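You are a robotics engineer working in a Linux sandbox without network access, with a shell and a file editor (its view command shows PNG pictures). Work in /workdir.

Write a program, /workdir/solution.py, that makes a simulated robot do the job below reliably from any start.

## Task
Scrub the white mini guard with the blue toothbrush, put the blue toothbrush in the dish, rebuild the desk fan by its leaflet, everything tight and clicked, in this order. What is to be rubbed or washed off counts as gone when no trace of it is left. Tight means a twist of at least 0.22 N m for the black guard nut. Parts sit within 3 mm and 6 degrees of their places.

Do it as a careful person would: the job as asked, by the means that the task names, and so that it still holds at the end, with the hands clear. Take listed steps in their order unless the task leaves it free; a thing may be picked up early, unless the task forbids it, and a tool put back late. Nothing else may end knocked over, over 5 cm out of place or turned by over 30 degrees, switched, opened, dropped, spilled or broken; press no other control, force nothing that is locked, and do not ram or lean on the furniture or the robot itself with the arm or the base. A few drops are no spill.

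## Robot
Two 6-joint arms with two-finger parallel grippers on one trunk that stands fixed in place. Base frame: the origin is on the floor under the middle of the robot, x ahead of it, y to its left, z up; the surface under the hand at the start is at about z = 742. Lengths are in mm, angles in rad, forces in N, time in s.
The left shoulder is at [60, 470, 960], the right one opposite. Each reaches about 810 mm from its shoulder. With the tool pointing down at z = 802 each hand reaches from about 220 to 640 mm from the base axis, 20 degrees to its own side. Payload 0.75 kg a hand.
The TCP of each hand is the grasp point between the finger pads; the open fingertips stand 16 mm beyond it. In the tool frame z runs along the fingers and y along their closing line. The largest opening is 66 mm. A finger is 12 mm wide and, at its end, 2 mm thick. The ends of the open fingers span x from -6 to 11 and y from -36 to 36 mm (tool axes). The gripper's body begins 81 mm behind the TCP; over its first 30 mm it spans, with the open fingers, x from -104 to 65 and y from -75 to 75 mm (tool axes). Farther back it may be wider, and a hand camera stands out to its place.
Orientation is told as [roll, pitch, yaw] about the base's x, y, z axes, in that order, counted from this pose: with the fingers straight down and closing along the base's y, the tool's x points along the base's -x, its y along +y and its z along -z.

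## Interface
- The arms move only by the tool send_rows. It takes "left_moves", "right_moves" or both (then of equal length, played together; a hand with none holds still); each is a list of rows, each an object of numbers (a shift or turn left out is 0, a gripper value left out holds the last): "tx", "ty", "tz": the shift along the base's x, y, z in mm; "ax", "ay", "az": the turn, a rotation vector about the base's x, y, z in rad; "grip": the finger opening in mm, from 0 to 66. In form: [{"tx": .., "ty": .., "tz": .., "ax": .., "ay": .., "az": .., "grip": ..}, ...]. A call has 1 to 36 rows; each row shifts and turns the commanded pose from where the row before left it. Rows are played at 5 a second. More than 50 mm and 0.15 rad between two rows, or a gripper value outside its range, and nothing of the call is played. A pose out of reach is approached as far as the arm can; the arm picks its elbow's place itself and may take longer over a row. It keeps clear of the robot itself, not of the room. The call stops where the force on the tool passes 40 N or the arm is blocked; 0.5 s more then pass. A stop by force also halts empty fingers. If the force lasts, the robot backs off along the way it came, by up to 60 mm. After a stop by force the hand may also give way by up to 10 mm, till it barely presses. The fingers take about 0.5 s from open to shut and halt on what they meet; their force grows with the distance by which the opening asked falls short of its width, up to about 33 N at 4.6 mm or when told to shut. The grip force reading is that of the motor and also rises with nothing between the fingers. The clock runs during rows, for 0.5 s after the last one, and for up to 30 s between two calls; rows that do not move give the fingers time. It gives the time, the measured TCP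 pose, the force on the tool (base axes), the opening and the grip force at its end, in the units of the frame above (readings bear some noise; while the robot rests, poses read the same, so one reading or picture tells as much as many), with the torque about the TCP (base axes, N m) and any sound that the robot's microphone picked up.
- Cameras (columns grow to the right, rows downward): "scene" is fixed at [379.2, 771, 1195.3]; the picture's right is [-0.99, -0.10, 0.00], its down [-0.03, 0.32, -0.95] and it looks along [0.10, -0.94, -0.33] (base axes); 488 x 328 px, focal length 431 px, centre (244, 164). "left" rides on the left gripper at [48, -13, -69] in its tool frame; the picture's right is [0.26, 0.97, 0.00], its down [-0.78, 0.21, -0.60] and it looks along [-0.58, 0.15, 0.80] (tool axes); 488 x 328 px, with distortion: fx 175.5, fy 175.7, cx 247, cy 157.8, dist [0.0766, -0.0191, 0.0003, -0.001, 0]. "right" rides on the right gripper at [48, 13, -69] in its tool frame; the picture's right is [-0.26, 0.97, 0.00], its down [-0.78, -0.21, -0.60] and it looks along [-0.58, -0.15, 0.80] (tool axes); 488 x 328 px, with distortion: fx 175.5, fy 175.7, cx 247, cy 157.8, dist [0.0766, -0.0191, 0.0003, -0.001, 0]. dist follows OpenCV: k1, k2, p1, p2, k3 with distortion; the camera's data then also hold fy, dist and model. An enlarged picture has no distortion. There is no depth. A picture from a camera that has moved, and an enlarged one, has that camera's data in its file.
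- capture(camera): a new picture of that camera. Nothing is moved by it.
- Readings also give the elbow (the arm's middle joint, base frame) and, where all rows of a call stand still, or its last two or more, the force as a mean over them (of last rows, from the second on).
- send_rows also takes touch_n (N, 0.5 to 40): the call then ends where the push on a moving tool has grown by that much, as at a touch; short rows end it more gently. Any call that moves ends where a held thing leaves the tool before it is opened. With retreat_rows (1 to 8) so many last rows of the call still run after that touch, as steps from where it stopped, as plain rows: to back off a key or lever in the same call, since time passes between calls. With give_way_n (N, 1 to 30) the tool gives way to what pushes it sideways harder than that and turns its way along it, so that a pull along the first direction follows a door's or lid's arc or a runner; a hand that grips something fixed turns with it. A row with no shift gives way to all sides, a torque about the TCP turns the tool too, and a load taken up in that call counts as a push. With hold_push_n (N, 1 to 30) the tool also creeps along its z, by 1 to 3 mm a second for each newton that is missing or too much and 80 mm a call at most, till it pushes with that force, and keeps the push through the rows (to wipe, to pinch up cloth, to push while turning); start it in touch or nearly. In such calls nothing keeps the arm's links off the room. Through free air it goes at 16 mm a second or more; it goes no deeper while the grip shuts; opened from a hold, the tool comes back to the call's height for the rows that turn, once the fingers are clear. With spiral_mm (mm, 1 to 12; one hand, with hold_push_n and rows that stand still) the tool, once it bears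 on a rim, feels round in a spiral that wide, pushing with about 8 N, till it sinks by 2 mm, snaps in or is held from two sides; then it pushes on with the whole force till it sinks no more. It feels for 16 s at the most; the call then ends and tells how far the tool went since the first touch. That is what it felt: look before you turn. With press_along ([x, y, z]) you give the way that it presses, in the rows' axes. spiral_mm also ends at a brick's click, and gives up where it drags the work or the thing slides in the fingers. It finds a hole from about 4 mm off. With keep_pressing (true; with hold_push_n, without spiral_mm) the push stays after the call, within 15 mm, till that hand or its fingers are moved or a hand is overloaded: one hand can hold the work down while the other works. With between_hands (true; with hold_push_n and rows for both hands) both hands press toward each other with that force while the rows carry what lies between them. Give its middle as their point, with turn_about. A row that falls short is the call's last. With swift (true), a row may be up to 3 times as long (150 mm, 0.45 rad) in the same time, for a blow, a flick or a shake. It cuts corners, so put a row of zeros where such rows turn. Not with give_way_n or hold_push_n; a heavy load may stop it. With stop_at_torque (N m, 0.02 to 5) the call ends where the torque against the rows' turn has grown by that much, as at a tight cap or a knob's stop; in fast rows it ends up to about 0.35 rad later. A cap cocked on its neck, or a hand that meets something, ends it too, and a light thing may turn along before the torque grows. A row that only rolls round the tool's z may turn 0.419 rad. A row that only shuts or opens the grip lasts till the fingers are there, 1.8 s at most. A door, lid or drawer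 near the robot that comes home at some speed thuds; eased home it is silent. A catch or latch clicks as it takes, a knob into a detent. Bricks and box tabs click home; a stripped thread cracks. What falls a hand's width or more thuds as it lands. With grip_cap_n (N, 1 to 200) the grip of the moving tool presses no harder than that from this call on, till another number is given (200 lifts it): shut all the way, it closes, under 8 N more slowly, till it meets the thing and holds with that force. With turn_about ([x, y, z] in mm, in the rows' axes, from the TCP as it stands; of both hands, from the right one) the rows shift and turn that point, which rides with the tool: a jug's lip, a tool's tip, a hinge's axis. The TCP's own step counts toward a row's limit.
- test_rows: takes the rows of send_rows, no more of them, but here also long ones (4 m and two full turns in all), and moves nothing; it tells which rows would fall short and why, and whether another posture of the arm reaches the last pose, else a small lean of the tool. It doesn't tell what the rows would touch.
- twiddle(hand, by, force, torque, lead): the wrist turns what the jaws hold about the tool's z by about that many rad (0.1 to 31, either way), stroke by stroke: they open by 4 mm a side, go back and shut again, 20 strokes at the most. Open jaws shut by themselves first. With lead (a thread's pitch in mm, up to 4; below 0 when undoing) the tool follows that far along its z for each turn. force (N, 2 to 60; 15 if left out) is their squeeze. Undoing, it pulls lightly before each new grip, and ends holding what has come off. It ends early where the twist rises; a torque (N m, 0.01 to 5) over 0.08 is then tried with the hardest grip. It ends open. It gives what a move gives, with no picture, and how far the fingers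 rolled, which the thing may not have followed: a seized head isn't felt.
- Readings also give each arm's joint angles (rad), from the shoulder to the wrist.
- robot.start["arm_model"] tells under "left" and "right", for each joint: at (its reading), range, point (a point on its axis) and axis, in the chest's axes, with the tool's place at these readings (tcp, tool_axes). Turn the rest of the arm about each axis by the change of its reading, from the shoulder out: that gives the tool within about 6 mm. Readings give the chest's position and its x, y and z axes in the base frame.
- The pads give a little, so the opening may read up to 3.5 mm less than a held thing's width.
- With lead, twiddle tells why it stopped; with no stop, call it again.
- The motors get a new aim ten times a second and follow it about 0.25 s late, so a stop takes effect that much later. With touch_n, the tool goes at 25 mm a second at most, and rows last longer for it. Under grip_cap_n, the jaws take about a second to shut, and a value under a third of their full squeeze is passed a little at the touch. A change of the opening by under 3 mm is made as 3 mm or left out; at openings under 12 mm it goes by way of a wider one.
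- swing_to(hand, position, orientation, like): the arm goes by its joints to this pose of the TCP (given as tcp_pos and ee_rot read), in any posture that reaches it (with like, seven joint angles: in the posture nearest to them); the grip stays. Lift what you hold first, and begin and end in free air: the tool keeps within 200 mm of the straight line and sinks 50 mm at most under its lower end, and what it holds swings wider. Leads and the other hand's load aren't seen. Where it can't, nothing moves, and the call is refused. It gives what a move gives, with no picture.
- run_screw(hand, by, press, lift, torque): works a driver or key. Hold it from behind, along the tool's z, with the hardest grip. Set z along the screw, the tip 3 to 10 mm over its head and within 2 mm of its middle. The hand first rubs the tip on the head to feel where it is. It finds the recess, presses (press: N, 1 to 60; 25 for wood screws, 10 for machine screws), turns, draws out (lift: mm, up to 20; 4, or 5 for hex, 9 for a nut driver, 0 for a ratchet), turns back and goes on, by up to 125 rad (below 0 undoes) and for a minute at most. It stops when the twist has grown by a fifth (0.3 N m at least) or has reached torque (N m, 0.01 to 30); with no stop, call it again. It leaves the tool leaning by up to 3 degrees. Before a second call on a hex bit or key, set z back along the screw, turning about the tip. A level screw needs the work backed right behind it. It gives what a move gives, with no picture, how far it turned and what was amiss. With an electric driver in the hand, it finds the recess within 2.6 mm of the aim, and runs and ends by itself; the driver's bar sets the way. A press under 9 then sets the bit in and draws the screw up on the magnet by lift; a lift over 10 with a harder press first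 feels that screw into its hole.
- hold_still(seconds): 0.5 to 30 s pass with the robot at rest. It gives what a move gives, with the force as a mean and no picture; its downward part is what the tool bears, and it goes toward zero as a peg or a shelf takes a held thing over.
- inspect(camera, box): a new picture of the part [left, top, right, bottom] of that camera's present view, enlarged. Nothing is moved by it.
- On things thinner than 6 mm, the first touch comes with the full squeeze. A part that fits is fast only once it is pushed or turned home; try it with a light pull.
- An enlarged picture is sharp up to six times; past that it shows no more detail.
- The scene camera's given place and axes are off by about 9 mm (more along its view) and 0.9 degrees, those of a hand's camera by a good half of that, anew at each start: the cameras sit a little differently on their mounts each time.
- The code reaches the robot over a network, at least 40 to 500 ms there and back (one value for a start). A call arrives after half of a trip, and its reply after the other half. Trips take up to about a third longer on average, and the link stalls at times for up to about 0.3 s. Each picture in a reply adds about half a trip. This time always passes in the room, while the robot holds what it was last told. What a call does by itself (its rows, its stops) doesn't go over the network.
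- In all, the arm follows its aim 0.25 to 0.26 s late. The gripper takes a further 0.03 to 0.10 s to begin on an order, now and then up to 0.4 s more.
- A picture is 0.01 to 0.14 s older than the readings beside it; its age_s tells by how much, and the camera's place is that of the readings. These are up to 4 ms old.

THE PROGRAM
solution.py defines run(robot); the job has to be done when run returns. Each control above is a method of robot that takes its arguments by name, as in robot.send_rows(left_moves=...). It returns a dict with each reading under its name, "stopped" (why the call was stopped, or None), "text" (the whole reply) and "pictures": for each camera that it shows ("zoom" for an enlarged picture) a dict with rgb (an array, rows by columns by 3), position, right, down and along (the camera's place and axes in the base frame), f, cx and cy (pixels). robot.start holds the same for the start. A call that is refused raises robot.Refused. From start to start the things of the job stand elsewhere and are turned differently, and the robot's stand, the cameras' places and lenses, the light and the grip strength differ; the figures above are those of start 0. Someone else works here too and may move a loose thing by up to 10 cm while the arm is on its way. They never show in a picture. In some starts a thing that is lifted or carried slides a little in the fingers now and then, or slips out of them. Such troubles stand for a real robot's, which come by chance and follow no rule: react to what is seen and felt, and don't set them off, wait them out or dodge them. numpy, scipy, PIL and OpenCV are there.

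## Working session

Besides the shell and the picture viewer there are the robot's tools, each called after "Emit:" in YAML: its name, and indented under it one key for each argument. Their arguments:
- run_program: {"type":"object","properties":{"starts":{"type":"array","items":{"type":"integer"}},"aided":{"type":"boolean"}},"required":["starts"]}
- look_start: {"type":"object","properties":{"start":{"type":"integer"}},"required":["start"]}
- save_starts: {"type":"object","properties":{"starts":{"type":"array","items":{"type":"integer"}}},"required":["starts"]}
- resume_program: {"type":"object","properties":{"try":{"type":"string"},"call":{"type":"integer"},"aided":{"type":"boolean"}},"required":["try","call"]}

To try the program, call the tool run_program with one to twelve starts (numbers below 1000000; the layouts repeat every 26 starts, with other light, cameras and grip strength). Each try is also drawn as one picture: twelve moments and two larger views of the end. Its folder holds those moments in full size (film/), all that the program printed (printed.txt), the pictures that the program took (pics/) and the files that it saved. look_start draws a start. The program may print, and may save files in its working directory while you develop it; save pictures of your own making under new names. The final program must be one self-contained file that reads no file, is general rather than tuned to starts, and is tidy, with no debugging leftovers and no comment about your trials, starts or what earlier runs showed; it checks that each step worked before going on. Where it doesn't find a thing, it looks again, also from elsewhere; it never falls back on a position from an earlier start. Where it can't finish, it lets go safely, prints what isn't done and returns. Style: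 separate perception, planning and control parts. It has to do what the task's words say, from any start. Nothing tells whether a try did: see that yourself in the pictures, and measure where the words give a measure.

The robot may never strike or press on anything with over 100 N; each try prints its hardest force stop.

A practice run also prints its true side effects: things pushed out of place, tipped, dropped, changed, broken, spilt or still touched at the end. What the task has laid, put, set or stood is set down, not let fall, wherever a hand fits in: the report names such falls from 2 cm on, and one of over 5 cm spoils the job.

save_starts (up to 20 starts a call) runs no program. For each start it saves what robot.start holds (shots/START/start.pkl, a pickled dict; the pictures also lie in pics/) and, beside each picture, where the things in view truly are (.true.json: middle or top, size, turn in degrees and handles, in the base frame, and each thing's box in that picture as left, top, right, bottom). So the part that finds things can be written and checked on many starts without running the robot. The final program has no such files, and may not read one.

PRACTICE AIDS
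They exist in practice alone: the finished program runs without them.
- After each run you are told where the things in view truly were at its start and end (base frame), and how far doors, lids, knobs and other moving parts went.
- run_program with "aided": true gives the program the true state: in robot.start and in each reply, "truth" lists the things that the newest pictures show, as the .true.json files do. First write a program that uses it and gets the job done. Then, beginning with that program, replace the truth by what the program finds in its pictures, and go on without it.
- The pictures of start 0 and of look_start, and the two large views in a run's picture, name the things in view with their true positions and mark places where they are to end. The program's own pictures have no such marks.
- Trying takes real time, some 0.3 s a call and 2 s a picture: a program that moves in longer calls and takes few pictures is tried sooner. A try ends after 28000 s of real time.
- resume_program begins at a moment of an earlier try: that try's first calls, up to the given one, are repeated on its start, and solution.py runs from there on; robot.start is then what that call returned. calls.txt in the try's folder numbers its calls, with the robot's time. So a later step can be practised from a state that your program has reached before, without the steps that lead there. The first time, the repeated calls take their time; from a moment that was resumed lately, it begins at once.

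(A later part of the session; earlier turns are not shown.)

```bash
cd /workdir && cat src/70_hands.py; cat build.sh dev/spy.py
```

```text
# ======================================================================
# Control: looking at things and handling them
# ======================================================================

class Lost(Trouble):
    """A thing is not where it was last seen."""

    def __init__(self, thing):
        super().__init__(f"the {thing.part.name} is not where it was")
        thing.lost = True


# The left camera's place, the point that it looks at and the hand's yaw; the right arm mirrors them.
SURVEY = [((300, 200, 1090), (430, 0), 1.1), ((450, 330, 1060), (480, 100), 0.8), ((240, 300, 1050), (560, 150), 0.5),
          ((330, 230, 1150), (620, -40), 0.2), ((470, 220, 1080), (620, 200), 0.0), ((250, 220, 1040), (400, -60), -0.2),
          ((330, 400, 1080), (500, 80), -0.5), ((260, 330, 1140), (560, -20), -0.8), ((500, 330, 1060), (560, 0), -1.1),
          ((380, 260, 1050), (400, 200), -1.4), ((300, 420, 1100), (560, 200), -1.6), ((520, 300, 1120), (420, -20), -1.9),
          ((400, 330, 1060), (330, 40), -2.3), ((460, 280, 1100), (520, 120), -2.7)]
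HANDOVER = upright([390, -10, 900], 1.8)
GOOD_FIT = 0.4


def survey_pose(kin, eye, target, yaw):
    mirror = np.array([1, -kin.sign, 1])
    R = tool_rotation(-yaw * kin.sign)
    looks, wanted = R @ unit([-0.3, -0.1 * kin.sign, 0.96]), unit(mirror * (np.r_[target, 750] - eye))
    R = rot(unit(np.cross(looks, wanted)) * math.acos(looks @ wanted)) @ R
    return pose(R, mirror * eye - R @ kin.nominal_mount[:3, 3])


class Hands:
    """What both arms can do with the things on the bench."""

    def __init__(self, robot):
        self.link = Link(robot)
        self.arms = {side: Arm(self.link, side) for side in SIDES}
        self.bench = Bench()
        self.planner = Planner(self.bench, {side: arm.kin for side, arm in self.arms.items()})

    def travel(self, arm, goal):
        solids = self.bench.solids(*(a.load for a in self.arms.values()))
        for leg in route(arm.kin, arm.pose, goal, arm.points, solids, self.bench.floor(goal[:3, 3])):
            arm.follow(leg, 24 if arm.load else 34)

    def park(self, arm):
        if norm(difference(arm.pose, arm.parking)[:3]) > 40:
            self.travel(arm, arm.parking)

    def use(self, side):
        """An arm, once the other one is out of its way."""
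        for arm in self.arms.values():
            if arm.side != side:
                self.park(arm)
        return self.arms[side]

    def holder(self, thing):
        return next((arm for arm in self.arms.values() if arm.load is thing), None)

    # ---- looking

    def survey(self, shift=0.0):
        """Wide and narrow views of the whole bench from every empty hand."""
        arms, wide, narrow = [arm for arm in self.arms.values() if arm.load is None], [], []
        for arm in arms:
            if arm.opening < 60:
                arm.set_fingers(66)
        for eye, target, yaw in SURVEY:
            ways = {arm: arm.kin.joints(survey_pose(arm.kin, np.add(eye, [0, shift, 0]), target, yaw)) - arm.joints for arm in arms}
            shares = eased(3 + int(max(np.abs(way * [13, 13, 11, 7, 9, 8]).max() for way in ways.values())))
            self.link.play({arm: arm.aims(arm.joints + np.outer(shares, way)) for arm, way in ways.items()}, rest=2)
            wide += [arm.picture() for arm in arms]
            narrow += [arm.enlarged(Arm.STEADY_BOX) for arm in arms]
        return wide, narrow

    def get_bearings(self):
        """Calibrates the arms and finds the things."""
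        for arm in self.arms.values():
            arm.anchor()
        wide, narrow, missing = [], [], self.bench.things
        for shift in (0, 40, 80):
            views = self.survey(shift)
            wide, narrow = wide + views[0], narrow + views[1]
            if calibrate(narrow, [arm.kin for arm in self.arms.values()]) < 1.5:
                for view in wide:
                    view.place()
                missing = self.bench.take_stock(wide, narrow)
            for arm in self.arms.values():
                self.park(arm)
            if not missing:
                self.bench.furnish()
                return
        raise Trouble("not found: " + ", ".join(thing.part.name for thing in missing))

    def face(self, arm, target, distance, turn=0.0, lean=0.0, aim=0.13):
        self.travel(arm, vantage(arm.kin, target, distance, arm.points, self.bench.solids(arm.load), turn, lean, aim))
        arm.pause()

    @staticmethod
    def glance(arm, thing):
        return arm.close_up(thing.middle, thing.part.radius + 16)

    @staticmethod
    def match(thing, views, freedom, reach=10.0):
        """Corrects a thing's pose by these views of it; returns how far it was off."""
        fit = fit_edges(thing.part.edges, thing.pose, views, freedom, reach)
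        if fit.share < GOOD_FIT:
            raise Lost(thing)
        off, thing.pose = norm(difference(fit.pose, thing.pose)[:3]), fit.pose
        return off

    def measure(self, arm, thing, freedom):
        """Corrects a thing's pose by close views from two sides."""
        views = []
        for turn in (-0.8, 0.8):
            self.face(arm, thing.middle, 150 + 0.8 * thing.part.radius, turn, 0.35, 0.2)
            views.append(self.glance(arm, thing))
        self.match(thing, views, freedom)

    def search(self, thing):
        """Looks for a lost thing round where it was last seen, then all over the bench."""
        centre = self.bench.standing(thing.middle)[:3, 3]
        arm = self.use(min(self.arms.values(), key=lambda a: norm(centre - a.kin.shoulder)).side)
        if arm.load is None:
            arm.set_fingers(66)
        wide, narrow = [], []
        for turn, lean in ((-1.4, 0.1), (-0.6, 0.2), (0.0, -0.1), (0.6, 0.2), (1.4, 0.1)):
            self.face(arm, centre, 360, turn, lean, 0.33)
            wide.append(arm.picture())
            narrow.append(arm.enlarged(Arm.STEADY_BOX))
        mosaic = Mosaic(wide, centre[:2] - 260, centre[:2] + 260, centre[2])
        if not self.bench.find(thing, mosaic, narrow, lambda points: norm(points - centre) < 140):
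            for arm in self.arms.values():
                self.park(arm)
            wide, narrow = self.survey()
            if not self.bench.find(thing, Mosaic(wide, *Bench.AREA, centre[2]), narrow, self.bench.on_mat):
                raise Trouble(f"the {thing.part.name} can't be found")
        thing.lost = False

    def check_grasp(self, arm):
        """Sees how the held thing sits in the fingers by now."""
        thing = arm.load
        thing.pose = arm.pose @ inverse(arm.grasp)
        self.match_held(arm, [self.glance(arm, thing)])

    @staticmethod
    def match_held(arm, views, freedom=None):
        thing, best = arm.load, Fit(None, 0.0)
        pad = arm.pose @ pose(p=[2.5, 0, 10])
        for pivot in (0, 0.12, -0.12, 0.24, -0.24, 0.38, -0.38, 0.55, -0.55):
            guess = pad @ pose(rot_y(pivot)) @ inverse(pad) @ thing.pose
            play = play_in_fingers(arm.pose, guess[:3, 3])
            fit = fit_edges(thing.part.edges, guess, views, play if freedom is None else np.vstack([play, freedom]), 12)
            if fit.share > 1.1 * best.share:
                best = fit
            if best.share > 0.65:
                break
        if best.share < GOOD_FIT:
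            raise Trouble(f"the {thing.part.name} does not sit in the fingers as it should")
        thing.pose, arm.grasp = best.pose, inverse(best.pose) @ arm.pose

    # ---- handling

    def take(self, arm, thing, grasp, freedom):
        """Closes in on a thing from just before it, and grips it."""
        arm.reach(backed(thing.pose @ grasp.tool, 16), 12, 1.5, 3)
        self.match(thing, [self.glance(arm, thing)], freedom, 6)
        arm.reach(thing.pose @ grasp.tool, 6, 0.8, 5)
        arm.set_fingers(0)
        if arm.opening < 0.5 or abs(arm.opening - thing.part.width) > 3.5:
            arm.set_fingers(thing.part.opening)
            arm.line(backed(arm.pose, 40))
            raise Lost(thing)
        arm.load, arm.grasp = thing, grasp.tool

    @staticmethod
    def release(arm, back=40.0):
        thing = arm.load
        thing.pose = arm.pose @ inverse(arm.grasp)
        arm.relax()
        arm.set_fingers(thing.part.opening)
        arm.load = None
        if back:
            arm.line(backed(arm.pose, back))

    def pick(self, thing, leg):
        arm, thing.pose = self.use(leg.side), leg.start
        turn = 0.04 if thing.part.period else 0.001
        arm.set_fingers(thing.part.opening)
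        self.travel(arm, backed(thing.pose @ leg.grasp.tool, 55))
        arm.pause()
        self.match(thing, [self.glance(arm, thing)], leeway(5, 0.5, 0.005, turn), 13)
        self.take(arm, thing, leg.grasp, leeway(2, 0.3, 0.003, turn / 4))
        thing.came_from = thing.pose
        arm.line(raised(arm.pose, 3), 3)
        return arm

    def set_down(self, arm, place):
        self.travel(arm, raised(place @ arm.grasp, 22))
        arm.settle(raised(place @ arm.grasp, 22), 2, 2)
        self.check_grasp(arm)
        arm.reach(raised(place @ arm.grasp, 6), 8, 1.5, 3)
        arm.reach(raised(place @ arm.grasp, -0.5), 3, 1.2, 2)
        thing = arm.load
        self.release(arm)
        thing.pose = place

    def hand_over(self, giver, taker, grasp):
        """Passes the brush from hand to hand."""
        brush = giver.load
        taker.set_fingers(45)
        self.travel(giver, HANDOVER @ giver.grasp)
        giver.settle(HANDOVER @ giver.grasp, 2, 2)
        brush.pose, views = giver.pose @ inverse(giver.grasp), []
        for aside in (40, -40):
            self.travel(taker, HANDOVER @ grasp.tool @ pose(p=[0, aside, -110]))
            taker.pause()
            views.append(self.glance(taker, brush))
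        self.match_held(giver, views, leeway(2, 2, 0.01, 0.01))
        if norm(difference(brush.pose, HANDOVER) * [1, 1, 1, 150, 150, 150]) > 8:
            giver.reach(HANDOVER @ giver.grasp, 10, 1.5, 3)
            brush.pose = giver.pose @ inverse(giver.grasp)
        taker.set_fingers(BRUSH.opening)
        taker.line(backed(brush.pose @ grasp.tool, 60), 20)
        self.take(taker, brush, grasp, leeway(1, 0.4, 0.004, 0.01))
        self.release(giver, 80)
        self.park(giver)

    def fit_on(self, arm, seat, gates):
        """Threads the held part onto its seat, lining it up at each of the heights where something enters it."""
        top = gates[0] + 3
        self.travel(arm, raised(seat @ arm.grasp, top + 10))
        for offset in [np.zeros(3), np.zeros(3), *(1.6 * spokes(5))]:
            arm.settle(raised(seat @ arm.grasp, top + 10), 2, 2)
            self.check_grasp(arm)
            if self.descend(arm, shifted(seat, offset) @ arm.grasp, gates):
                self.check_grasp(arm)
                if arm.load.pose[2, 3] - seat[2, 3] < 4:
                    return
            arm.line(raised(seat @ arm.grasp, top + 10), 6)
        raise Trouble(f"the {arm.load.part.name} does not go onto its seat")

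    @staticmethod
    def descend(arm, goal, gates):
        """Lowers the hand to the goal past each gate; tells whether nothing held it up."""
        for gate in gates:
            arm.reach(raised(goal, gate + 3), 6)
            arm.line(raised(goal, gate - 9), 3)
            if arm.pose[2, 3] - goal[2, 3] > gate - 4:
                return False
        arm.line(raised(goal, -2.5), 4)
        return True

    def recover(self):
        """After trouble: notes what has left the fingers, and lifts the hands clear."""
        for arm in self.arms.values():
            if arm.load is not None:
                arm.pause()
                arm.load.pose, arm.load.lost = arm.pose @ inverse(arm.grasp), False
                if arm.opening < 0.4 * arm.load.part.width:
                    arm.load.lost, arm.load = True, None
            if arm.pose[2, 3] < 940:
                arm.line(raised(arm.pose, 15) if arm.load else backed(arm.pose, 40), 8)


#!/bin/bash
# ./build.sh final | ./build.sh [install args, e.g. "resume=('027_start14','impeller'),stop='teal'"]
cd /workdir
if [ "$1" = final ]; then cat src/*.py > solution.py; else
(echo "import os;os.environ['OMP_NUM_THREADS']=os.environ['OPENBLAS_NUM_THREADS']='1'"; cat src/*.py; echo "import sys;sys.path.insert(0,'/workdir/dev');import spy;spy.install(globals(),$1)") > solution.py; fi
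python3 -m py_compile solution.py
"""dev-only tracing: trace.txt, fit overlays (fits/), views.pkl (jpeg), checkpoints (ck.pkl)"""
import pickle,time,os,sys,glob,json,numpy as np,cv2,math,traceback
np.set_printoptions(precision=1,suppress=True,linewidth=200)
def install(G,resume=None,stop=None):
    cv2.setNumThreads(1)
    S=dict(n=0,t=0,job=None,fit=0,depth=0);f=open('trace.txt','w',buffering=1);os.makedirs('fits',exist_ok=True);data=open('data.pkl','wb')
    def say(*a): print('%d %.0f'%(S['n'],S['t']),*a,file=f)
    def dump(*a): pickle.dump(a,data);data.flush()
    G['print']=lambda *a:(say('!!',*a),print(*a));G['say']=say
    six=lambda d:' '.join('%.1f'%x for x in d[:3])+' /'+' '.join('%.0f'%(x*1e3) for x in d[3:])
    call0=G['Link'].call
    def call(self,name,**k):
        r=call0(self,name,**k);S['n']+=1;S['t']=r.get('time',S['t'])
        if r.get('stopped') or r.get('heard'): say('**',name,r.get('stopped'),r.get('heard'))
        if name=='send_rows' and S['job']: dump('rows',S['n'],k,{x:y for x,y in r.items() if x not in('text','pictures','truth')},{h:a.command for h,a in S['job'].hands.arms.items()})
        return r
    G['Link'].call=call
    v0=G['View'].__init__
    def vinit(self,p,kin,op):
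        v0(self,p,kin,op);self.n=S['n'];dump('view',S['n'],dict(p,rgb=cv2.imencode('.png',self.rgb)[1]),kin.sign,op)
    G['View'].__init__=vinit
    fit0=G['fit_edges'];parts=[p for p in G.values() if isinstance(p,G['Part'])]
    def fit(E,T,V,fr,reach=8.):
        r=fit0(E,T,V,fr,reach);nm=next((p.name for p in parts if p.edges is E),'?');who=sys._getframe(2).f_code.co_name
        dump('fit',S['n'],nm,T,[v.n for v in V],fr,reach,r.pose,r.share,who)
        say('  fit',nm.split()[0],who,'%.2f'%r.share,'at',r.pose[:3,3],'d',six(G['difference'](r.pose,T)));return r
    G['fit_edges']=fit
    def wrap(owner,name,before=None,after=None):
        g=G[name] if owner is None else getattr(G[owner],name);static=owner and isinstance(G[owner].__dict__[name],staticmethod)
        def w(*a,**k):
            if before: before(*a,**k)
            n=S['n'];r=g(*a,**k);S['used']=S['n']-n
            if after: after(r,*a,**k)
            return r
        if owner is None: G[name]=w
        else: setattr(G[owner],name,staticmethod(w) if static else w)
    def cal(r,V,K): say('cal %.2f'%r,*[np.r_[k.joint_error*1e3,k.mount_error[:3]] for k in K]);dump('cal',[(k.sign,k.joint_error,k.mount_error) for k in K])
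    wrap(None,'calibrate',after=cal)
    wrap(None,'dustiness',after=lambda r,*a:say('  dust',(r*100).round()))
    wrap('Hands','pick',lambda s,t,l:say('pick',t.part.name,l.side,'cost %.0f lean %.2f'%(l.cost,math.acos(-(l.start@l.grasp.tool)[2,2])),l.start[:3,3],'->',l.end[:3,3]))
    wrap('Hands','take',after=lambda r,s,a,*x:say('  took',a.opening))
    for n in('set_down','hand_over','search','recover','fit_on'): wrap('Hands',n,lambda *a,n=n,**k:say(n))
    wrap('Hands','descend',after=lambda r,a,g,*x:say('  descend',r,six(G['difference'](a.pose,g)),a.reading('ft_force')))
    wrap('Arm','settle',after=lambda r,a,T,tol=.6,tries=8:tol<1 and say('  settle',S['used'],six(G['difference'](a.pose,T))))
    wrap('Arm','relax',lambda a:say('  relax',sys._getframe(2).f_code.co_name,a.pose[:3,3],a.reading('ft_force'),a.reading('moment')[2]))
    def ck(job,name,step):
        say('=====',name,'cpu %.0f'%time.process_time());b=job.bench;ix=lambda t:None if t is None else b.things.index(t)
        dump('ck',S['n'],S['t'],name,dict(things=[{k:v for k,v in t.__dict__.items() if k!='part'} for t in b.things],plane=b.plane,fixtures=b.fixtures,dusty=job.dusty_level,
             gauged={(s,ix(t)):v for (s,t),v in job.gauged.items()},arms={h:(a.kin.joint_error,a.kin.mount_error,a.command,a.lead,ix(a.load),a.grasp) for h,a in job.hands.arms.items()}))
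        if stop and stop in name: raise SystemExit
    wrap('Job','persist',ck)
    def run(robot):
        if resume:
            D=records(resume[0]);c=[d for d in D if d[0]=='ck' and resume[1] in d[3]][0];st=c[4];S['n']=c[1]
            robot.start['pictures']=[d for d in D if d[0]=='start'][0][1]
        dump('start',robot.start['pictures'])
        job=S['job']=G['Job'](robot)
        if resume:
            b=job.bench;b.plane,b.fixtures,job.dusty_level=st['plane'],st['fixtures'],st['dusty']
            for t,d in zip(b.things,st['things']): t.__dict__.update(d)
            job.gauged={(s,b.things[i]):v for (s,i),v in st['gauged'].items()}
            for h,a in job.hands.arms.items():
                a.kin.joint_error,a.kin.mount_error,a.command,a.lead,i,a.grasp=st['arms'][h];a.load=None if i is None else b.things[i]
            cal(0,0,[a.kin for a in job.hands.arms.values()]);steps=job.steps();i=[n for n,_ in steps].index(c[3]);job.steps=lambda:steps[i:];job.left.pause()
        try: job.run()
        except SystemExit: pass
        except Exception: say(traceback.format_exc());raise
    G['run']=run
def records(run):
    f=open(glob.glob(f'/workdir/runs/{run}*/data.pkl')[0] if not os.path.exists(f'/workdir/runs/{run}') else f'/workdir/runs/{run}/data.pkl','rb');D=[]
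    while True:
        try: D.append(pickle.load(f))
        except Exception: return D
```

```bash
cd /workdir && cat src/80_job.py; cat dev/logs.py dev/util.py dev/S.py
```

```text
# ======================================================================
# Control: the job
# ======================================================================

SHAFT_TIP, BOSS_TOP, STUD_TOP = 49.0, 19.5, 9.0
NUT_LOOSE, NUT_TIGHT, IMPELLER_LOOSE, CAP_LOOSE = 10.0, 2.7, 21.0, 42.5
FINAL_TWIST = 0.37


class Job:
    """The steps of the task. Each one starts from how things stand, so that it can be tried again."""

    TRIES = 8

    def __init__(self, robot):
        self.hands = Hands(robot)
        self.bench, self.planner, self.link = self.hands.bench, self.hands.planner, self.hands.link
        self.left, self.right = self.hands.arms.values()
        self.gauged = {}
        self.dusty_level = None

    def steps(self):
        return [("find the things", self.hands.get_bearings),
                ("scrub the white guard", self.scrub),
                ("put the toothbrush in the dish", self.stow_brush),
                ("clear the small parts from round the motor", self.clear_motor),
                ("mount the white guard", self.mount_white_guard),
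                ("tighten the guard nut", self.mount_nut),
                ("click the impeller on", self.mount_impeller),
                ("mount the teal guard", self.mount_teal_guard),
                ("click the far rim cap on", functools.partial(self.mount_cap, 1)),
                ("click the near rim cap on", functools.partial(self.mount_cap, -1))]

    def run(self):
        to_do = self.steps()
        while to_do and self.persist(*to_do[0]):
            to_do.pop(0)
        self.persist("clear the hands", self.clear_hands)
        print("Not done: " + "; ".join(name for name, _ in to_do) if to_do else "The job is done.")

    def persist(self, name, step):
        for attempt in range(self.TRIES):
            try:
                if attempt:
                    self.hands.recover()
                step()
                return True
            except Trouble as trouble:
                print(f"Trying to {name}: {trouble}.")
        return False

    def clear_hands(self):
        for arm in (self.left, self.right):
            if arm.load is self.bench.brush:
                self.stow_brush()
            elif arm.load is not None:
                self.hands.set_down(arm, arm.load.came_from)
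        for arm in (self.left, self.right):
            self.hands.park(arm)

    def locate(self, thing):
        if thing.lost:
            self.hands.search(thing)

    def fetch(self, thing, seat):
        """Gets a thing into a hand that can bring it to its seat; returns that hand and the pose to leave it in."""
        if arm := self.hands.holder(thing):
            self.hands.set_down(arm, thing.came_from)
        self.locate(thing)
        for _ in range(4):
            leg, final = self.planner.next_leg(thing, seat)
            arm = self.hands.pick(thing, leg)
            if final:
                return arm, leg.end
            self.hands.set_down(arm, leg.end)
        raise Trouble(f"the {thing.part.name} gets no nearer to its place")

    # ---- the brush

    @property
    def brush_bed(self):
        return self.bench.dish.pose @ pose(rot_y(-0.07), [0, 0, -3])

    def scrub(self):
        brush, left = self.bench.brush, self.left
        if left.load is not brush:
            if self.right.load is not brush:
                self.fetch(brush, self.brush_bed)
            self.hands.hand_over(self.right, left, HEAD_GRASP)
        self.locate(self.bench.white)
        left_over, fruitless = SECTORS + 1, 0
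        while dusty := self.dusty_sectors():
            fruitless = 0 if len(dusty) < left_over else fruitless + 1
            left_over = min(left_over, len(dusty))
            if fruitless == 4:
                self.hands.hand_over(left, self.right, HANDLE_GRASP)
                raise Trouble("the dust does not come off")
            self.scrub_sector(dusty[0], 6 + 1.5 * fruitless)

    def dusty_sectors(self):
        guard, arm = self.bench.white, self.hands.use("left")
        levels = np.full(SECTORS, math.nan)
        for turn in (0.0, 0.9, -0.9):
            self.hands.face(arm, guard.pose[:3, 3], 250, turn, 0.0, 0.17)
            self.hands.match(guard, [self.hands.glance(arm, guard)], leeway(5, 0.5, 0.02, 0.08), 16)
            levels = np.where(np.isnan(levels), dustiness(arm.close_up(guard.pose[:3, 3], 76), guard.pose), levels)
            if np.isfinite(levels).all():
                self.dusty_level = self.dusty_level or np.median(levels)
                return np.flatnonzero(levels > 0.55 * self.dusty_level).tolist()
        raise Trouble("part of the white guard can't be seen")

    def scrub_sector(self, sector, depth):
        """Brushes to and fro along the spokes, which does not spin the loose guard."""
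        arm = self.left
        _, ends = self.planner.stroke(arm.side, arm.grasp, sector)
        middle = nudged(ends[0], difference(ends[1], ends[0]) / 2)
        self.hands.travel(arm, raised(middle, 25))
        arm.reach(raised(middle, 6), 8, 2, 2)
        arm.line(raised(middle, -depth), 5)
        leads = np.zeros((2, 3))
        for end in (0, 1) * 7:
            arm.line(shifted(ends[end], leads[end] - depth * UP), 14)
            leads[end] = np.clip(leads[end] + 0.6 * difference(ends[end], arm.pose)[:3], [-20, -20, 0], [20, 20, 0])
        arm.relax()
        arm.line(raised(arm.pose, 20), 8)

    def stow_brush(self):
        brush, dish, arm = self.bench.brush, self.bench.dish, self.right
        if self.left.load is brush:
            self.hands.hand_over(self.left, arm, HANDLE_GRASP)
        if arm.load is not brush:
            self.locate(brush)
            if self.brush_in_dish():
                return
            self.fetch(brush, self.brush_bed)
        self.locate(dish)
        self.hands.face(arm, dish.middle, 260)
        self.hands.match(dish, [self.hands.glance(arm, dish)], leeway(4, 0.5, 0.003, 0.03))
        holds = self.planner.holds(BRUSH, self.brush_bed, self.bench.solids(brush))
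        if (arm.side, 0) not in holds:
            raise Trouble("the dish is out of reach")
        self.hands.set_down(arm, holds[arm.side, 0][1])
        self.hands.measure(arm, brush, leeway(4, 3, 0.05, 0.04))
        if not self.brush_in_dish():
            raise Trouble("the toothbrush does not lie in the dish")

    def brush_in_dish(self):
        ends = apply(inverse(self.bench.dish.pose) @ self.bench.brush.pose, [(-93, 0, 23), (93, 0, 14)])
        return (np.abs(ends) < [110, 24, 22]).all()

    # ---- the fan

    def gauge(self, base):
        """Has each hand measure a part that others are to be mounted on."""
        for side in SIDES:
            self.hands.measure(self.hands.use(side), base, leeway(3, 2, 0.005, 0.03))
            self.gauged[side, base] = base.pose

    def seat(self, base, height, along=0.0):
        """The pose on the motor's top, or on the white guard, that is so high and so far toward the motor's neck."""
        way = math.copysign(1, base.pose[:3, 0] @ self.bench.motor.pose[:3, 0])
        return base.pose @ pose(p=[way * along, 0, height + (MOTOR_TOP if base.part is MOTOR else 0)])

    def mount(self, thing, base, seat, gates):
        """Fetches a part and lowers it onto its seat; returns the arm, which still holds it."""
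        arm, end = self.fetch(thing, seat)
        self.hands.fit_on(arm, self.gauged[arm.side, base] @ inverse(base.pose) @ end, gates)
        thing.mounted = True
        return arm

    def confirm(self, arm, thing, seat, height=2.5):
        """Checks that a part sits on its seat, as an arm sees them."""
        thing.mounted = False
        self.hands.measure(arm, thing, leeway(3, 3, 0.03, 0.03))
        off = inverse(seat) @ thing.pose
        turn = abs(wrap(yaw_of(off), thing.part.period)) if thing.part.period else 0
        if norm(off[:2, 3]) > 3 or abs(off[2, 3]) > height or max(tilt_of(off), turn) > 0.09:
            raise Trouble(f"the {thing.part.name} does not sit in its place")
        thing.mounted = True

    def clear_motor(self):
        bench = self.bench
        cover = np.vstack([placed(WHITE_GUARD.solids, self.seat(bench.motor, 0)),
                           placed(TEAL_GUARD.solids, self.seat(bench.motor, TAB_TOP))])
        seats = [self.seat(bench.motor, NUT_LOOSE)] + [self.seat(bench.motor, CAP_LOOSE, s * PIN_REACH) for s in BOTH]
        for thing, seat in zip([bench.nut, *bench.caps], seats):
            if arm := self.hands.holder(thing):
                self.hands.set_down(arm, thing.came_from)
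            self.locate(thing)
            if leg := self.planner.clearing_leg(thing, seat, cover):
                self.hands.set_down(self.hands.pick(thing, leg), leg.end)
        self.gauge(bench.motor)

    def mount_white_guard(self):
        guard, motor = self.bench.white, self.bench.motor
        seat = self.seat(motor, 0)
        if not guard.mounted:
            self.hands.release(self.mount(guard, motor, seat, [BOSS_TOP, STUD_TOP]))
        self.confirm(self.hands.use("right"), guard, seat)

    def mount_nut(self):
        nut, motor = self.bench.nut, self.bench.motor
        if not nut.mounted:
            self.hands.release(self.mount(nut, motor, self.seat(motor, NUT_LOOSE), [BOSS_TOP - NUT_LOOSE]))
        arm = self.hands.use("right")
        self.run_nut_down(arm)
        self.tighten_nut(arm)
        nut.pose = self.seat(motor, NUT_TIGHT)
        self.confirm(arm, nut, nut.pose)
        self.gauge(self.bench.white)

    def over_nut(self, arm, roll):
        """The upright tool pose that grips the nut's top, clear of the studs, at this roll of the wrist."""
        axis = self.seat(self.bench.motor, STUD_TOP + 2.5 + 16)[:3, 3]
        return pose(tool_rotation(bearing(axis - arm.kin.shoulder) - roll), axis)

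    def regrip_nut(self, arm, roll, force):
        arm.set_fingers(52)
        arm.roll(roll - arm.kin.sign * arm.joints[5], 0.41, -1.3)
        arm.settle(self.over_nut(arm, roll), 0.9, 5)
        arm.set_fingers(0, force)
        if abs(arm.opening - NUT.width) > 3:
            arm.set_fingers(52)
            self.bench.nut.mounted = False
            raise Lost(self.bench.nut)

    def run_nut_down(self, arm):
        arm.set_fingers(54)
        self.hands.travel(arm, raised(self.over_nut(arm, -2.8), 45))
        arm.reach(raised(self.over_nut(arm, -2.8), 16), 10, 1.5, 3)
        arm.line(self.over_nut(arm, -2.8), 6)
        for _ in range(12):
            self.regrip_nut(arm, -2.8, 12)
            if arm.roll(5.6, 0.41, 1.3, stop_at_torque=0.15):
                arm.relax()
                return
        arm.set_fingers(52)
        raise Trouble("the nut turns without getting tight")

    def tighten_nut(self, arm):
        self.regrip_nut(arm, -1.5, 200)
        twist = 0.0
        for _ in range(45):
            arm.roll(0.04 if twist > 0.12 else 0.08, 0.04)
            twist = arm.reading("moment")[2]
            if twist > FINAL_TWIST:
                break
        arm.relax()
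        arm.set_fingers(52)
        arm.line(raised(arm.pose, 45))
        if twist < 0.8 * FINAL_TWIST:
            raise Trouble("the nut is not tight yet")

    def click_home(self, thing):
        """Presses a mounted part down until it snaps: in the grip first, then with the fingertips."""
        def snapped():
            return "snap" in "".join(self.link.sounds).rpartition("pop")[2]

        if arm := self.hands.holder(thing):
            arm.press(19, snapped)
            self.hands.release(arm)
        if snapped():
            return
        side, touch = self.planner.fingertip_press(thing)
        arm = self.hands.use(side)
        arm.set_fingers(0)
        self.hands.travel(arm, raised(touch, 15))
        arm.reach(raised(touch, 4), 6)
        arm.line(raised(touch, -2), 3)
        arm.press(34, snapped)
        arm.line(raised(arm.pose, 25))
        if not snapped():
            raise Trouble(f"the {thing.part.name} has not clicked")

    def mount_impeller(self):
        impeller, motor = self.bench.impeller, self.bench.motor
        if not impeller.mounted:
            self.link.sounds.clear()
            self.mount(impeller, motor, self.seat(motor, IMPELLER_LOOSE), [SHAFT_TIP - IMPELLER_LOOSE])
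        self.click_home(impeller)

    def mount_teal_guard(self):
        guard, white = self.bench.teal, self.bench.white
        seat = self.seat(white, TAB_TOP)
        if not guard.mounted:
            self.hands.release(self.mount(guard, white, seat, [16]))
        self.confirm(self.hands.use("right"), guard, seat)

    def mount_cap(self, end):
        cap, white = self.bench.caps[end < 0], self.bench.white
        if not cap.mounted:
            self.link.sounds.clear()
            self.mount(cap, white, self.seat(white, CAP_LOOSE, end * PIN_REACH), [11.5])
        self.click_home(cap)


def run(robot):
    Job(robot).run()
from S import *
from util import *
def views(run):
    L=pickle.load(open(glob.glob(f'/workdir/runs/{run}*/log.pkl')[0],'rb'));K={h:Kinematics(h) for h in SIDES};out=[];name='cal'
    for n,k,r in L:
        if n=='note' and 'cal' in k:
            for h,(a,b) in k['cal'].items(): K[h].joint_error,K[h].mount_error=a,b
    last=None;call=-1
    for n,k,r in L:
        call+=n!='note'
        if 'left_tcp_pos' in r: last=r
        if n=='note' and 'name' in k: name=k['name']
        if n in('capture','inspect') and k['camera']!='scene':
            v=View(list(r['pictures'].values())[0],K[k['camera']],last[k['camera']+'_gripper_width']);v.name=name;v.truth=r.get('truth');v.call=call;v.side=k['camera'];out.append(v)
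    return out,K,L
def tri(obs):
    A=np.zeros((3,3));b=np.zeros(3)
    for v,px in obs:
        d=v.directions([px])[0];P=np.eye(3)-np.outer(d,d);A+=P;b+=P@v.eye
    X=np.linalg.solve(A,b);return X,[round(float(norm(v.project(X)-px)),1) for v,px in obs]
def ortho(v,o,ex,ey,xr,yr,s,grid=10):
    xs=np.arange(xr[0],xr[1],1/s);ys=np.arange(yr[1],yr[0],-1/s)
    P=np.array(o,float)+xs[None,:,None]*np.array(ex,float)+ys[:,None,None]*np.array(ey,float)
    px=v.project(P).astype(np.float32);im=cv2.remap(v.rgb,px[...,0],px[...,1],cv2.INTER_LINEAR);g=im.copy()
    if not grid: return im
    for x in range(int(math.ceil(xr[0]/grid))*grid,int(xr[1]),grid):
        c=int(round((x-xr[0])*s));cv2.line(g,(c,0),(c,9999),(0,0,255),1)
    for y in range(int(math.ceil(yr[0]/grid))*grid,int(yr[1]),grid):
        c=int(round((yr[1]-y)*s));cv2.line(g,(0,c),(9999,c),(0,0,255),1)
    im=cv2.addWeighted(im,.65,g,.35,0);k=grid*(1 if grid*s>28 else 2)
    for x in range(int(math.ceil(xr[0]/k))*k,int(xr[1]),k): cv2.putText(im,str(x),(int((x-xr[0])*s)+1,10),0,.35,(255,0,255),1)
    for y in range(int(math.ceil(yr[0]/k))*k,int(yr[1]),k): cv2.putText(im,str(y),(1,int((yr[1]-y)*s)-1),0,.35,(255,0,255),1)
    return im
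def side(v,c,xr,yr,s,grid=10):
    d=np.array(c,float)-v.eye;return ortho(v,c,unit(np.cross(d,UP)),UP,xr,yr,s,grid)
def top(v,c,r,s,grid=10,yaw=0): return ortho(v,c,heading(yaw),heading(yaw+math.pi/2),(-r,r),(-r,r),s,grid)
def draw(v,edges,T,s=1):
    p=Profiles(edges,T,[v],3);im=cv2.resize(v.rgb,None,fx=s,fy=s)
    if len(p.rows):
        o,st=p.peaks(.4+p.pixel)
        for q,ok in zip((v.project(p.points)+.5)*s-.5,(abs(o)<.5+.7*p.pixel)&(st>.08)): cv2.circle(im,tuple(int(round(c*8)) for c in q),9,(0,0,255) if ok else (255,0,0),-1,cv2.LINE_AA,3)
    return im
def groups(gs,T,V):
    out=[]
    for g in gs:
        p=Profiles(g,T,V,4)
        if len(p.rows): o,s=p.peaks(1.5+p.pixel);out.append('%.2f/%.2f'%(np.median(o),np.median(s)))
        else: out.append('-')
    return ' '.join(out)
import pickle,json,numpy as np,cv2,glob,os
def load(s): return pickle.load(open(f'/workdir/shots/{s}/start.pkl','rb'))
def truth(s):
    return json.load(open(f'/workdir/shots/{s}/pics/000_scene.true.json'))['things']
def sheet(ims,cols,path,scale=1,labels=None,rgb=True):
    out=[]
    H=max(i.shape[0] for i in ims);W=max(i.shape[1] for i in ims)
    for k,i in enumerate(ims):
        if i.ndim==2: i=np.dstack([i]*3)
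        c=np.zeros((H,W,3),np.uint8);c[:i.shape[0],:i.shape[1]]=i
        if scale!=1: c=cv2.resize(c,None,fx=scale,fy=scale,interpolation=cv2.INTER_CUBIC if scale>1 else cv2.INTER_AREA)
        if labels is not None:
            cv2.putText(c,str(labels[k]),(3,16),0,0.55,(0,0,0),3);cv2.putText(c,str(labels[k]),(3,16),0,0.55,(255,255,0),1)
        out.append(c)
    while len(out)%cols: out.append(np.zeros_like(out[0]))
    g=np.vstack([np.hstack(out[r:r+cols]) for r in range(0,len(out),cols)])
    cv2.imwrite(path,g[:,:,::-1] if rgb else g)
import os
os.environ.setdefault('OMP_NUM_THREADS','1');os.environ.setdefault('OPENBLAS_NUM_THREADS','1')
import glob as _g
for _f in sorted(_g.glob('/workdir/src/*.py')): exec(compile(open(_f).read(),_f,'exec'),globals())
np.set_printoptions(precision=2,suppress=True,linewidth=200)
cv2.setNumThreads(1)
```

```bash
cd /workdir && grep -v take_stock runs/027_start14/trace.txt | cut -c1-130 | head -110
```

```text
0 0 ===== find the things cpu 0
72 63 cal 0.39 [-13.7  -4.9  -5.1  27.4  19.8  34.2  -1.4   2.5   1.8] [ -2.2  -3.4  -4.7  17.2 -11.9  40.6  -1.1   2.   -0.4]
144 150 cal 0.37 [-13.8  -4.6  -5.   27.2  19.7  34.3  -1.5   2.4   2.1] [ -2.   -3.4  -4.7  17.6 -12.   40.8  -1.2   1.9   0.2]
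216 235 cal 0.37 [-14.2  -5.1  -4.3  27.   19.3  34.   -1.6   2.5   2.2] [ -2.   -2.1  -5.9  17.9 -11.5  41.4  -1.1   2.    0.1]
218 272 ===== scrub the white guard cpu 52
218 272 pick blue toothbrush right cost 7 lean 0.75 [ 477.4 -305.3  745.1] -> [ 328.1 -220.3  741.1]
222 280   fit blue pick 0.86 at [ 476.7 -305.4  745.4] d -0.7 -0.0 0.3 /-0 -1 -3
226 283   fit blue take 0.77 at [ 476.9 -305.   745.4] d 0.2 0.4 0.1 /-0 1 -1
230 288   settle 3 0.6 -0.1 -0.2 /3 3 4
231 289   took 11.2
232 290 hand_over
242 311   fit blue hand_over 0.83 at [389.5  -9.3 898.4] d -1.5 1.0 -1.5 /-13 -17 9
248 318   fit blue take 0.97 at [389.3  -8.9 898.3] d -0.2 0.4 -0.1 /1 0 3
254 324   settle 5 -0.1 -0.0 0.9 /-4 1 -3
255 325   took 10.9
255 325   relax release [403.5 -62.3 933.2] [-1.1, -0.6, -1.3] -0.04
262 338   fit white dusty_sectors 0.97 at [374.   60.6 743.1] d 0.2 0.4 -1.9 /8 -3 2
263 338   dust [13. 15. 15. 16. 13. 18. 13. 14.]
283 367   relax scrub_sector [365.5 118.7 769.4] [2.7, -3.4, 1.6] -0.02
289 375   fit white dusty_sectors 0.98 at [374.2  61.  742.4] d 0.2 0.4 -0.7 /-6 -1 15
290 375   dust [ 5. 14. 16. 17. 14. 18. 14. 15.]
309 404   relax scrub_sector [324.5  98.  768.9] [2.1, -1.8, 1.5] -0.01
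315 412   fit white dusty_sectors 0.98 at [373.2  60.3 742.3] d -1.0 -0.7 -0.1 /-4 0 -35
316 412   dust [ 5.  3. 15. 16. 13. 18. 14. 15.]
336 442   relax scrub_sector [307.4  48.2 768.5] [2.2, -0.9, 2.1] 0.01
342 450   fit white dusty_sectors 0.25 at [368.8  64.9 742.4] d -4.4 4.6 0.1 /1 -1 40
342 450 !! Trying to scrub the white guard: the white mini guard is not where it was.
342 450 recover
344 452 search
408 537   fit white search 0.95 at [333.2  49.8 744. ] d 0.7 -0.2 -0.8 /1 -1 6
412 550   fit white dusty_sectors 0.96 at [333.3  48.3 742.5] d 0.0 -1.5 -1.5 /4 -7 3
413 550   dust [ 5.  3. 15. 16. 15. 18. 14. 15.]
432 580   relax scrub_sector [272.3  45.2 768.3] [2.6, -3.3, 0.0] 0.02
438 587   fit white dusty_sectors 0.24 at [335.3  56.8 742.3] d 2.1 8.5 -0.2 /5 -7 -65
438 587 !! Trying to scrub the white guard: the white mini guard is not where it was.
438 587 recover
440 590 search
503 673   fit white search 0.95 at [298.5  45.  743.9] d 1.0 -0.0 -0.8 /1 -2 17
507 686   fit white dusty_sectors 0.96 at [298.6  43.6 742.4] d 0.0 -1.4 -1.5 /1 -4 5
508 686   dust [ 5.  6. 15. 17. 15. 16. 14. 15.]
528 716   relax scrub_sector [234.3  57.5 767.4] [2.7, -1.8, 0.6] -0.14
534 727   fit white dusty_sectors 0.73 at [304.5  57.4 742. ] d 5.9 13.8 -0.4 /5 5 -104
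535 727   dust [15.  3. 17. 14. 16. 15. 14. 14.]
555 757   relax scrub_sector [320.6 115.2 768.8] [1.1, -3.2, 0.9] 0.0
561 765   fit white dusty_sectors 0.72 at [308.7  50.9 742.1] d 4.2 -6.5 0.1 /-5 0 105
562 765   dust [15.  4. 16. 12. 16. 16. 16. 14.]
581 794   relax scrub_sector [317.9 109.5 768.2] [1.2, -3.9, 2.9] 0.04
587 803   fit white dusty_sectors 0.71 at [311.4  44.6 741.8] d 2.7 -6.3 -0.3 /8 4 95
588 803   dust [ 3.  4. 15. 12. 16. 21. 15. 14.]
608 836   relax scrub_sector [250.3  51.6 768.2] [2.2, -1.6, -0.6] -0.04
613 845   fit white dusty_sectors 0.76 at [317.8  46.5 742. ] d 6.3 1.9 0.2 /-3 -1 116
614 845   dust [ 3. nan 12. 10. 17. 15. 15. 14.]
617 850   fit white dusty_sectors 0.77 at [317.9  46.4 741.9] d 0.2 -0.2 -0.1 /-5 4 -86
618 850   dust [ 3.  3. nan nan 16. 14. 13. 14.]
618 850 hand_over
628 865   fit blue hand_over 0.90 at [411.6  -8.1 916.6] d 1.9 2.0 0.4 /34 -19 1
639 877   fit blue take 0.67 at [410.2  -8.6 916.8] d 0.5 1.2 0.4 /-2 -0 -6
645 884   settle 5 -0.3 -0.7 -0.1 /-4 1 4
646 885   took 11.2
646 885   relax release [390.9  71.  941.3] [2.4, -0.1, 0.1] 0.0
650 893 !! Trying to scrub the white guard: the dust does not come off.
650 893 recover
651 894 hand_over
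661 906   fit blue hand_over 0.98 at [388.2 -10.1 902.5] d -0.5 0.4 4.5 /63 23 3
670 917   fit blue take 0.62 at [392.1 -10.3 900. ] d 1.4 -0.6 0.2 /-0 0 2
676 923   settle 5 21.1 -0.7 15.3 /-10 -13 -25
679 928 !! Trying to scrub the white guard: the blue toothbrush is not where it was.
679 928 recover
680 929 hand_over
688 937   fit blue hand_over 0.99 at [390.9 -11.5 897.8] d -0.2 -0.7 -2.4 /5 2 8
695 945   fit blue take 0.95 at [390.2 -11.1 897.8] d -0.7 0.4 -0.0 /-0 -0 -3
701 952   settle 5 21.4 0.4 16.5 /-11 -15 -25
704 956 !! Trying to scrub the white guard: the blue toothbrush is not where it was.
704 956 recover
706 959 hand_over
716 968   fit blue hand_over 0.99 at [390.2  -9.6 900.3] d 0.2 1.3 2.2 /7 -4 4
723 976   fit blue take 0.86 at [390.2  -9.7 900.5] d 0.0 -0.2 0.1 /-0 -0 -0
729 983   settle 5 21.5 0.8 16.1 /-11 -15 -22
732 988 !! Trying to scrub the white guard: the blue toothbrush is not where it was.
732 988 recover
733 989 hand_over
741 997   fit blue hand_over 0.99 at [390.  -10.9 899.4] d -0.6 0.4 -0.7 /3 1 -0
748 1004   fit blue take 0.95 at [389.6 -10.2 899.3] d -0.4 0.6 -0.1 /-1 -0 -7
754 1011   settle 5 21.0 -0.1 17.7 /-11 -16 -25
757 1016 !! Trying to scrub the white guard: the blue toothbrush is not where it was.
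757 1016 recover
759 1018 hand_over
767 1026   fit blue hand_over 0.99 at [389.5 -12.  898.7] d -0.6 -1.0 -2.0 /-6 2 1
774 1034   fit blue take 0.84 at [389.5 -11.3 898.7] d -0.0 0.6 -0.0 /-1 -0 -5
780 1041   settle 5 21.6 0.0 16.1 /-9 -11 -27
783 1045 !! Trying to scrub the white guard: the blue toothbrush is not where it was.
783 1045 ===== clear the hands cpu 60
786 1050   fit dish stow_brush 0.75 at [ 327.2 -219.4  744.2] d -0.9 1.0 0.1 /0 0 -1
786 1050 set_down
789 1058   fit blue check_grasp 1.00 at [ 328.9 -219.1  765.2] d 0.6 1.3 2.6 /-29 1 -1
794 1064   relax release [ 328.6 -277.1  769.5] [-0.9, -0.2, -1.0] 0.0
804 1082   fit blue measure 0.97 at [ 326.3 -220.2  735. ] d -1.0 -0.9 -6.2 /42 -1 -26
806 1090 !! Not done: scrub the white guard; put the toothbrush in the dish; clear the small parts from round the motor; mount the
```

```bash
cd /workdir && grep -v take_stock runs/027_start1/trace.txt | cut -c1-130 | head -60
```

```text
0 0 ===== find the things cpu 1
72 55 cal 0.41 [-21.5   0.8  -1.9  54.1 -34.7  -6.6   2.6  -1.9   0.4] [-14.4   2.6  -3.   41.9 -37.6   6.   -0.6   0.3   2.1]
74 81 ===== scrub the white guard cpu 16
74 81 pick blue toothbrush right cost 7 lean 0.75 [ 478.  -241.3  742.9] -> [ 333.9 -120.5  739.8]
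78 88   fit blue pick 0.89 at [ 476.1 -240.5  742.9] d -1.9 0.8 0.0 /-0 2 0
81 90   fit blue take 0.77 at [ 476.6 -240.3  742.9] d 0.4 0.2 0.0 /-0 1 -0
83 93   settle 1 0.2 0.5 -0.2 /3 2 1
84 94   took 11.2
85 95 hand_over
95 114   fit blue hand_over 0.84 at [390.5 -10.  900.6] d -0.2 -0.6 -0.2 /6 1 -1
102 121   fit blue take 0.87 at [390.5  -9.9 900.7] d -0.0 0.1 0.1 /0 -0 2
106 125   settle 3 0.1 -0.1 0.4 /5 3 -2
107 127   took 10.9
107 127   relax release [403.5 -61.8 934.4] [-1.9, -1.4, 1.9] -0.01
114 139   fit white dusty_sectors 0.93 at [417.5 164.5 741.9] d 0.2 -0.2 -0.5 /4 8 1
115 139   dust [10. 11. 11. 13. 11. 11. 10. 11.]
133 166   relax scrub_sector [476.6 185.9 769.1] [-6.7, 0.6, 9.1] 0.1
139 175   fit white dusty_sectors 0.20 at [417.3 166.2 741.9] d -0.2 1.7 -0.1 /1 8 35
139 175 !! Trying to scrub the white guard: the white mini guard is not where it was.
139 175 recover
141 177 search
205 253   fit white search 0.93 at [456.1 173.7 741.3] d -1.4 1.2 -0.7 /-2 1 21
209 266   fit white dusty_sectors 0.94 at [455.6 171.8 741.4] d -0.5 -1.8 0.1 /3 6 5
210 266   dust [11. 11. 11. 11. 10. 11. 12. 12.]
229 292   relax scrub_sector [398.7 152.7 768.2] [3.5, -1.5, 2.5] 0.0
235 300   fit white dusty_sectors 0.23 at [455.4 175.1 741.5] d -0.2 3.3 0.0 /-6 1 -9
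235 300 !! Trying to scrub the white guard: the white mini guard is not where it was.
235 300 recover
237 303 search
300 378   fit white search 0.94 at [421.9 157.2 741.3] d -0.6 2.2 -0.5 /-1 2 16
302 388 ** send_rows stopped in row 13 (left hand): the held thing left the tool; the commanded pose is now the measured one thud
302 388 !! Trying to scrub the white guard: the left hand was stopped: stopped in row 13 (left hand): the held thing left the tool
302 388 recover
304 391 search
396 469 !! Trying to scrub the white guard: the blue toothbrush can't be found.
396 469 recover
396 469 search
489 553 !! Trying to scrub the white guard: the blue toothbrush can't be found.
489 553 recover
489 553 search
582 638 !! Trying to scrub the white guard: the blue toothbrush can't be found.
582 638 recover
582 638 search
675 722 !! Trying to scrub the white guard: the blue toothbrush can't be found.
675 722 recover
675 722 search
768 806 !! Trying to scrub the white guard: the blue toothbrush can't be found.
768 806 ===== clear the hands cpu 38
770 820 !! Not done: scrub the white guard; put the toothbrush in the dish; clear the small parts from round the motor; mount the 
```

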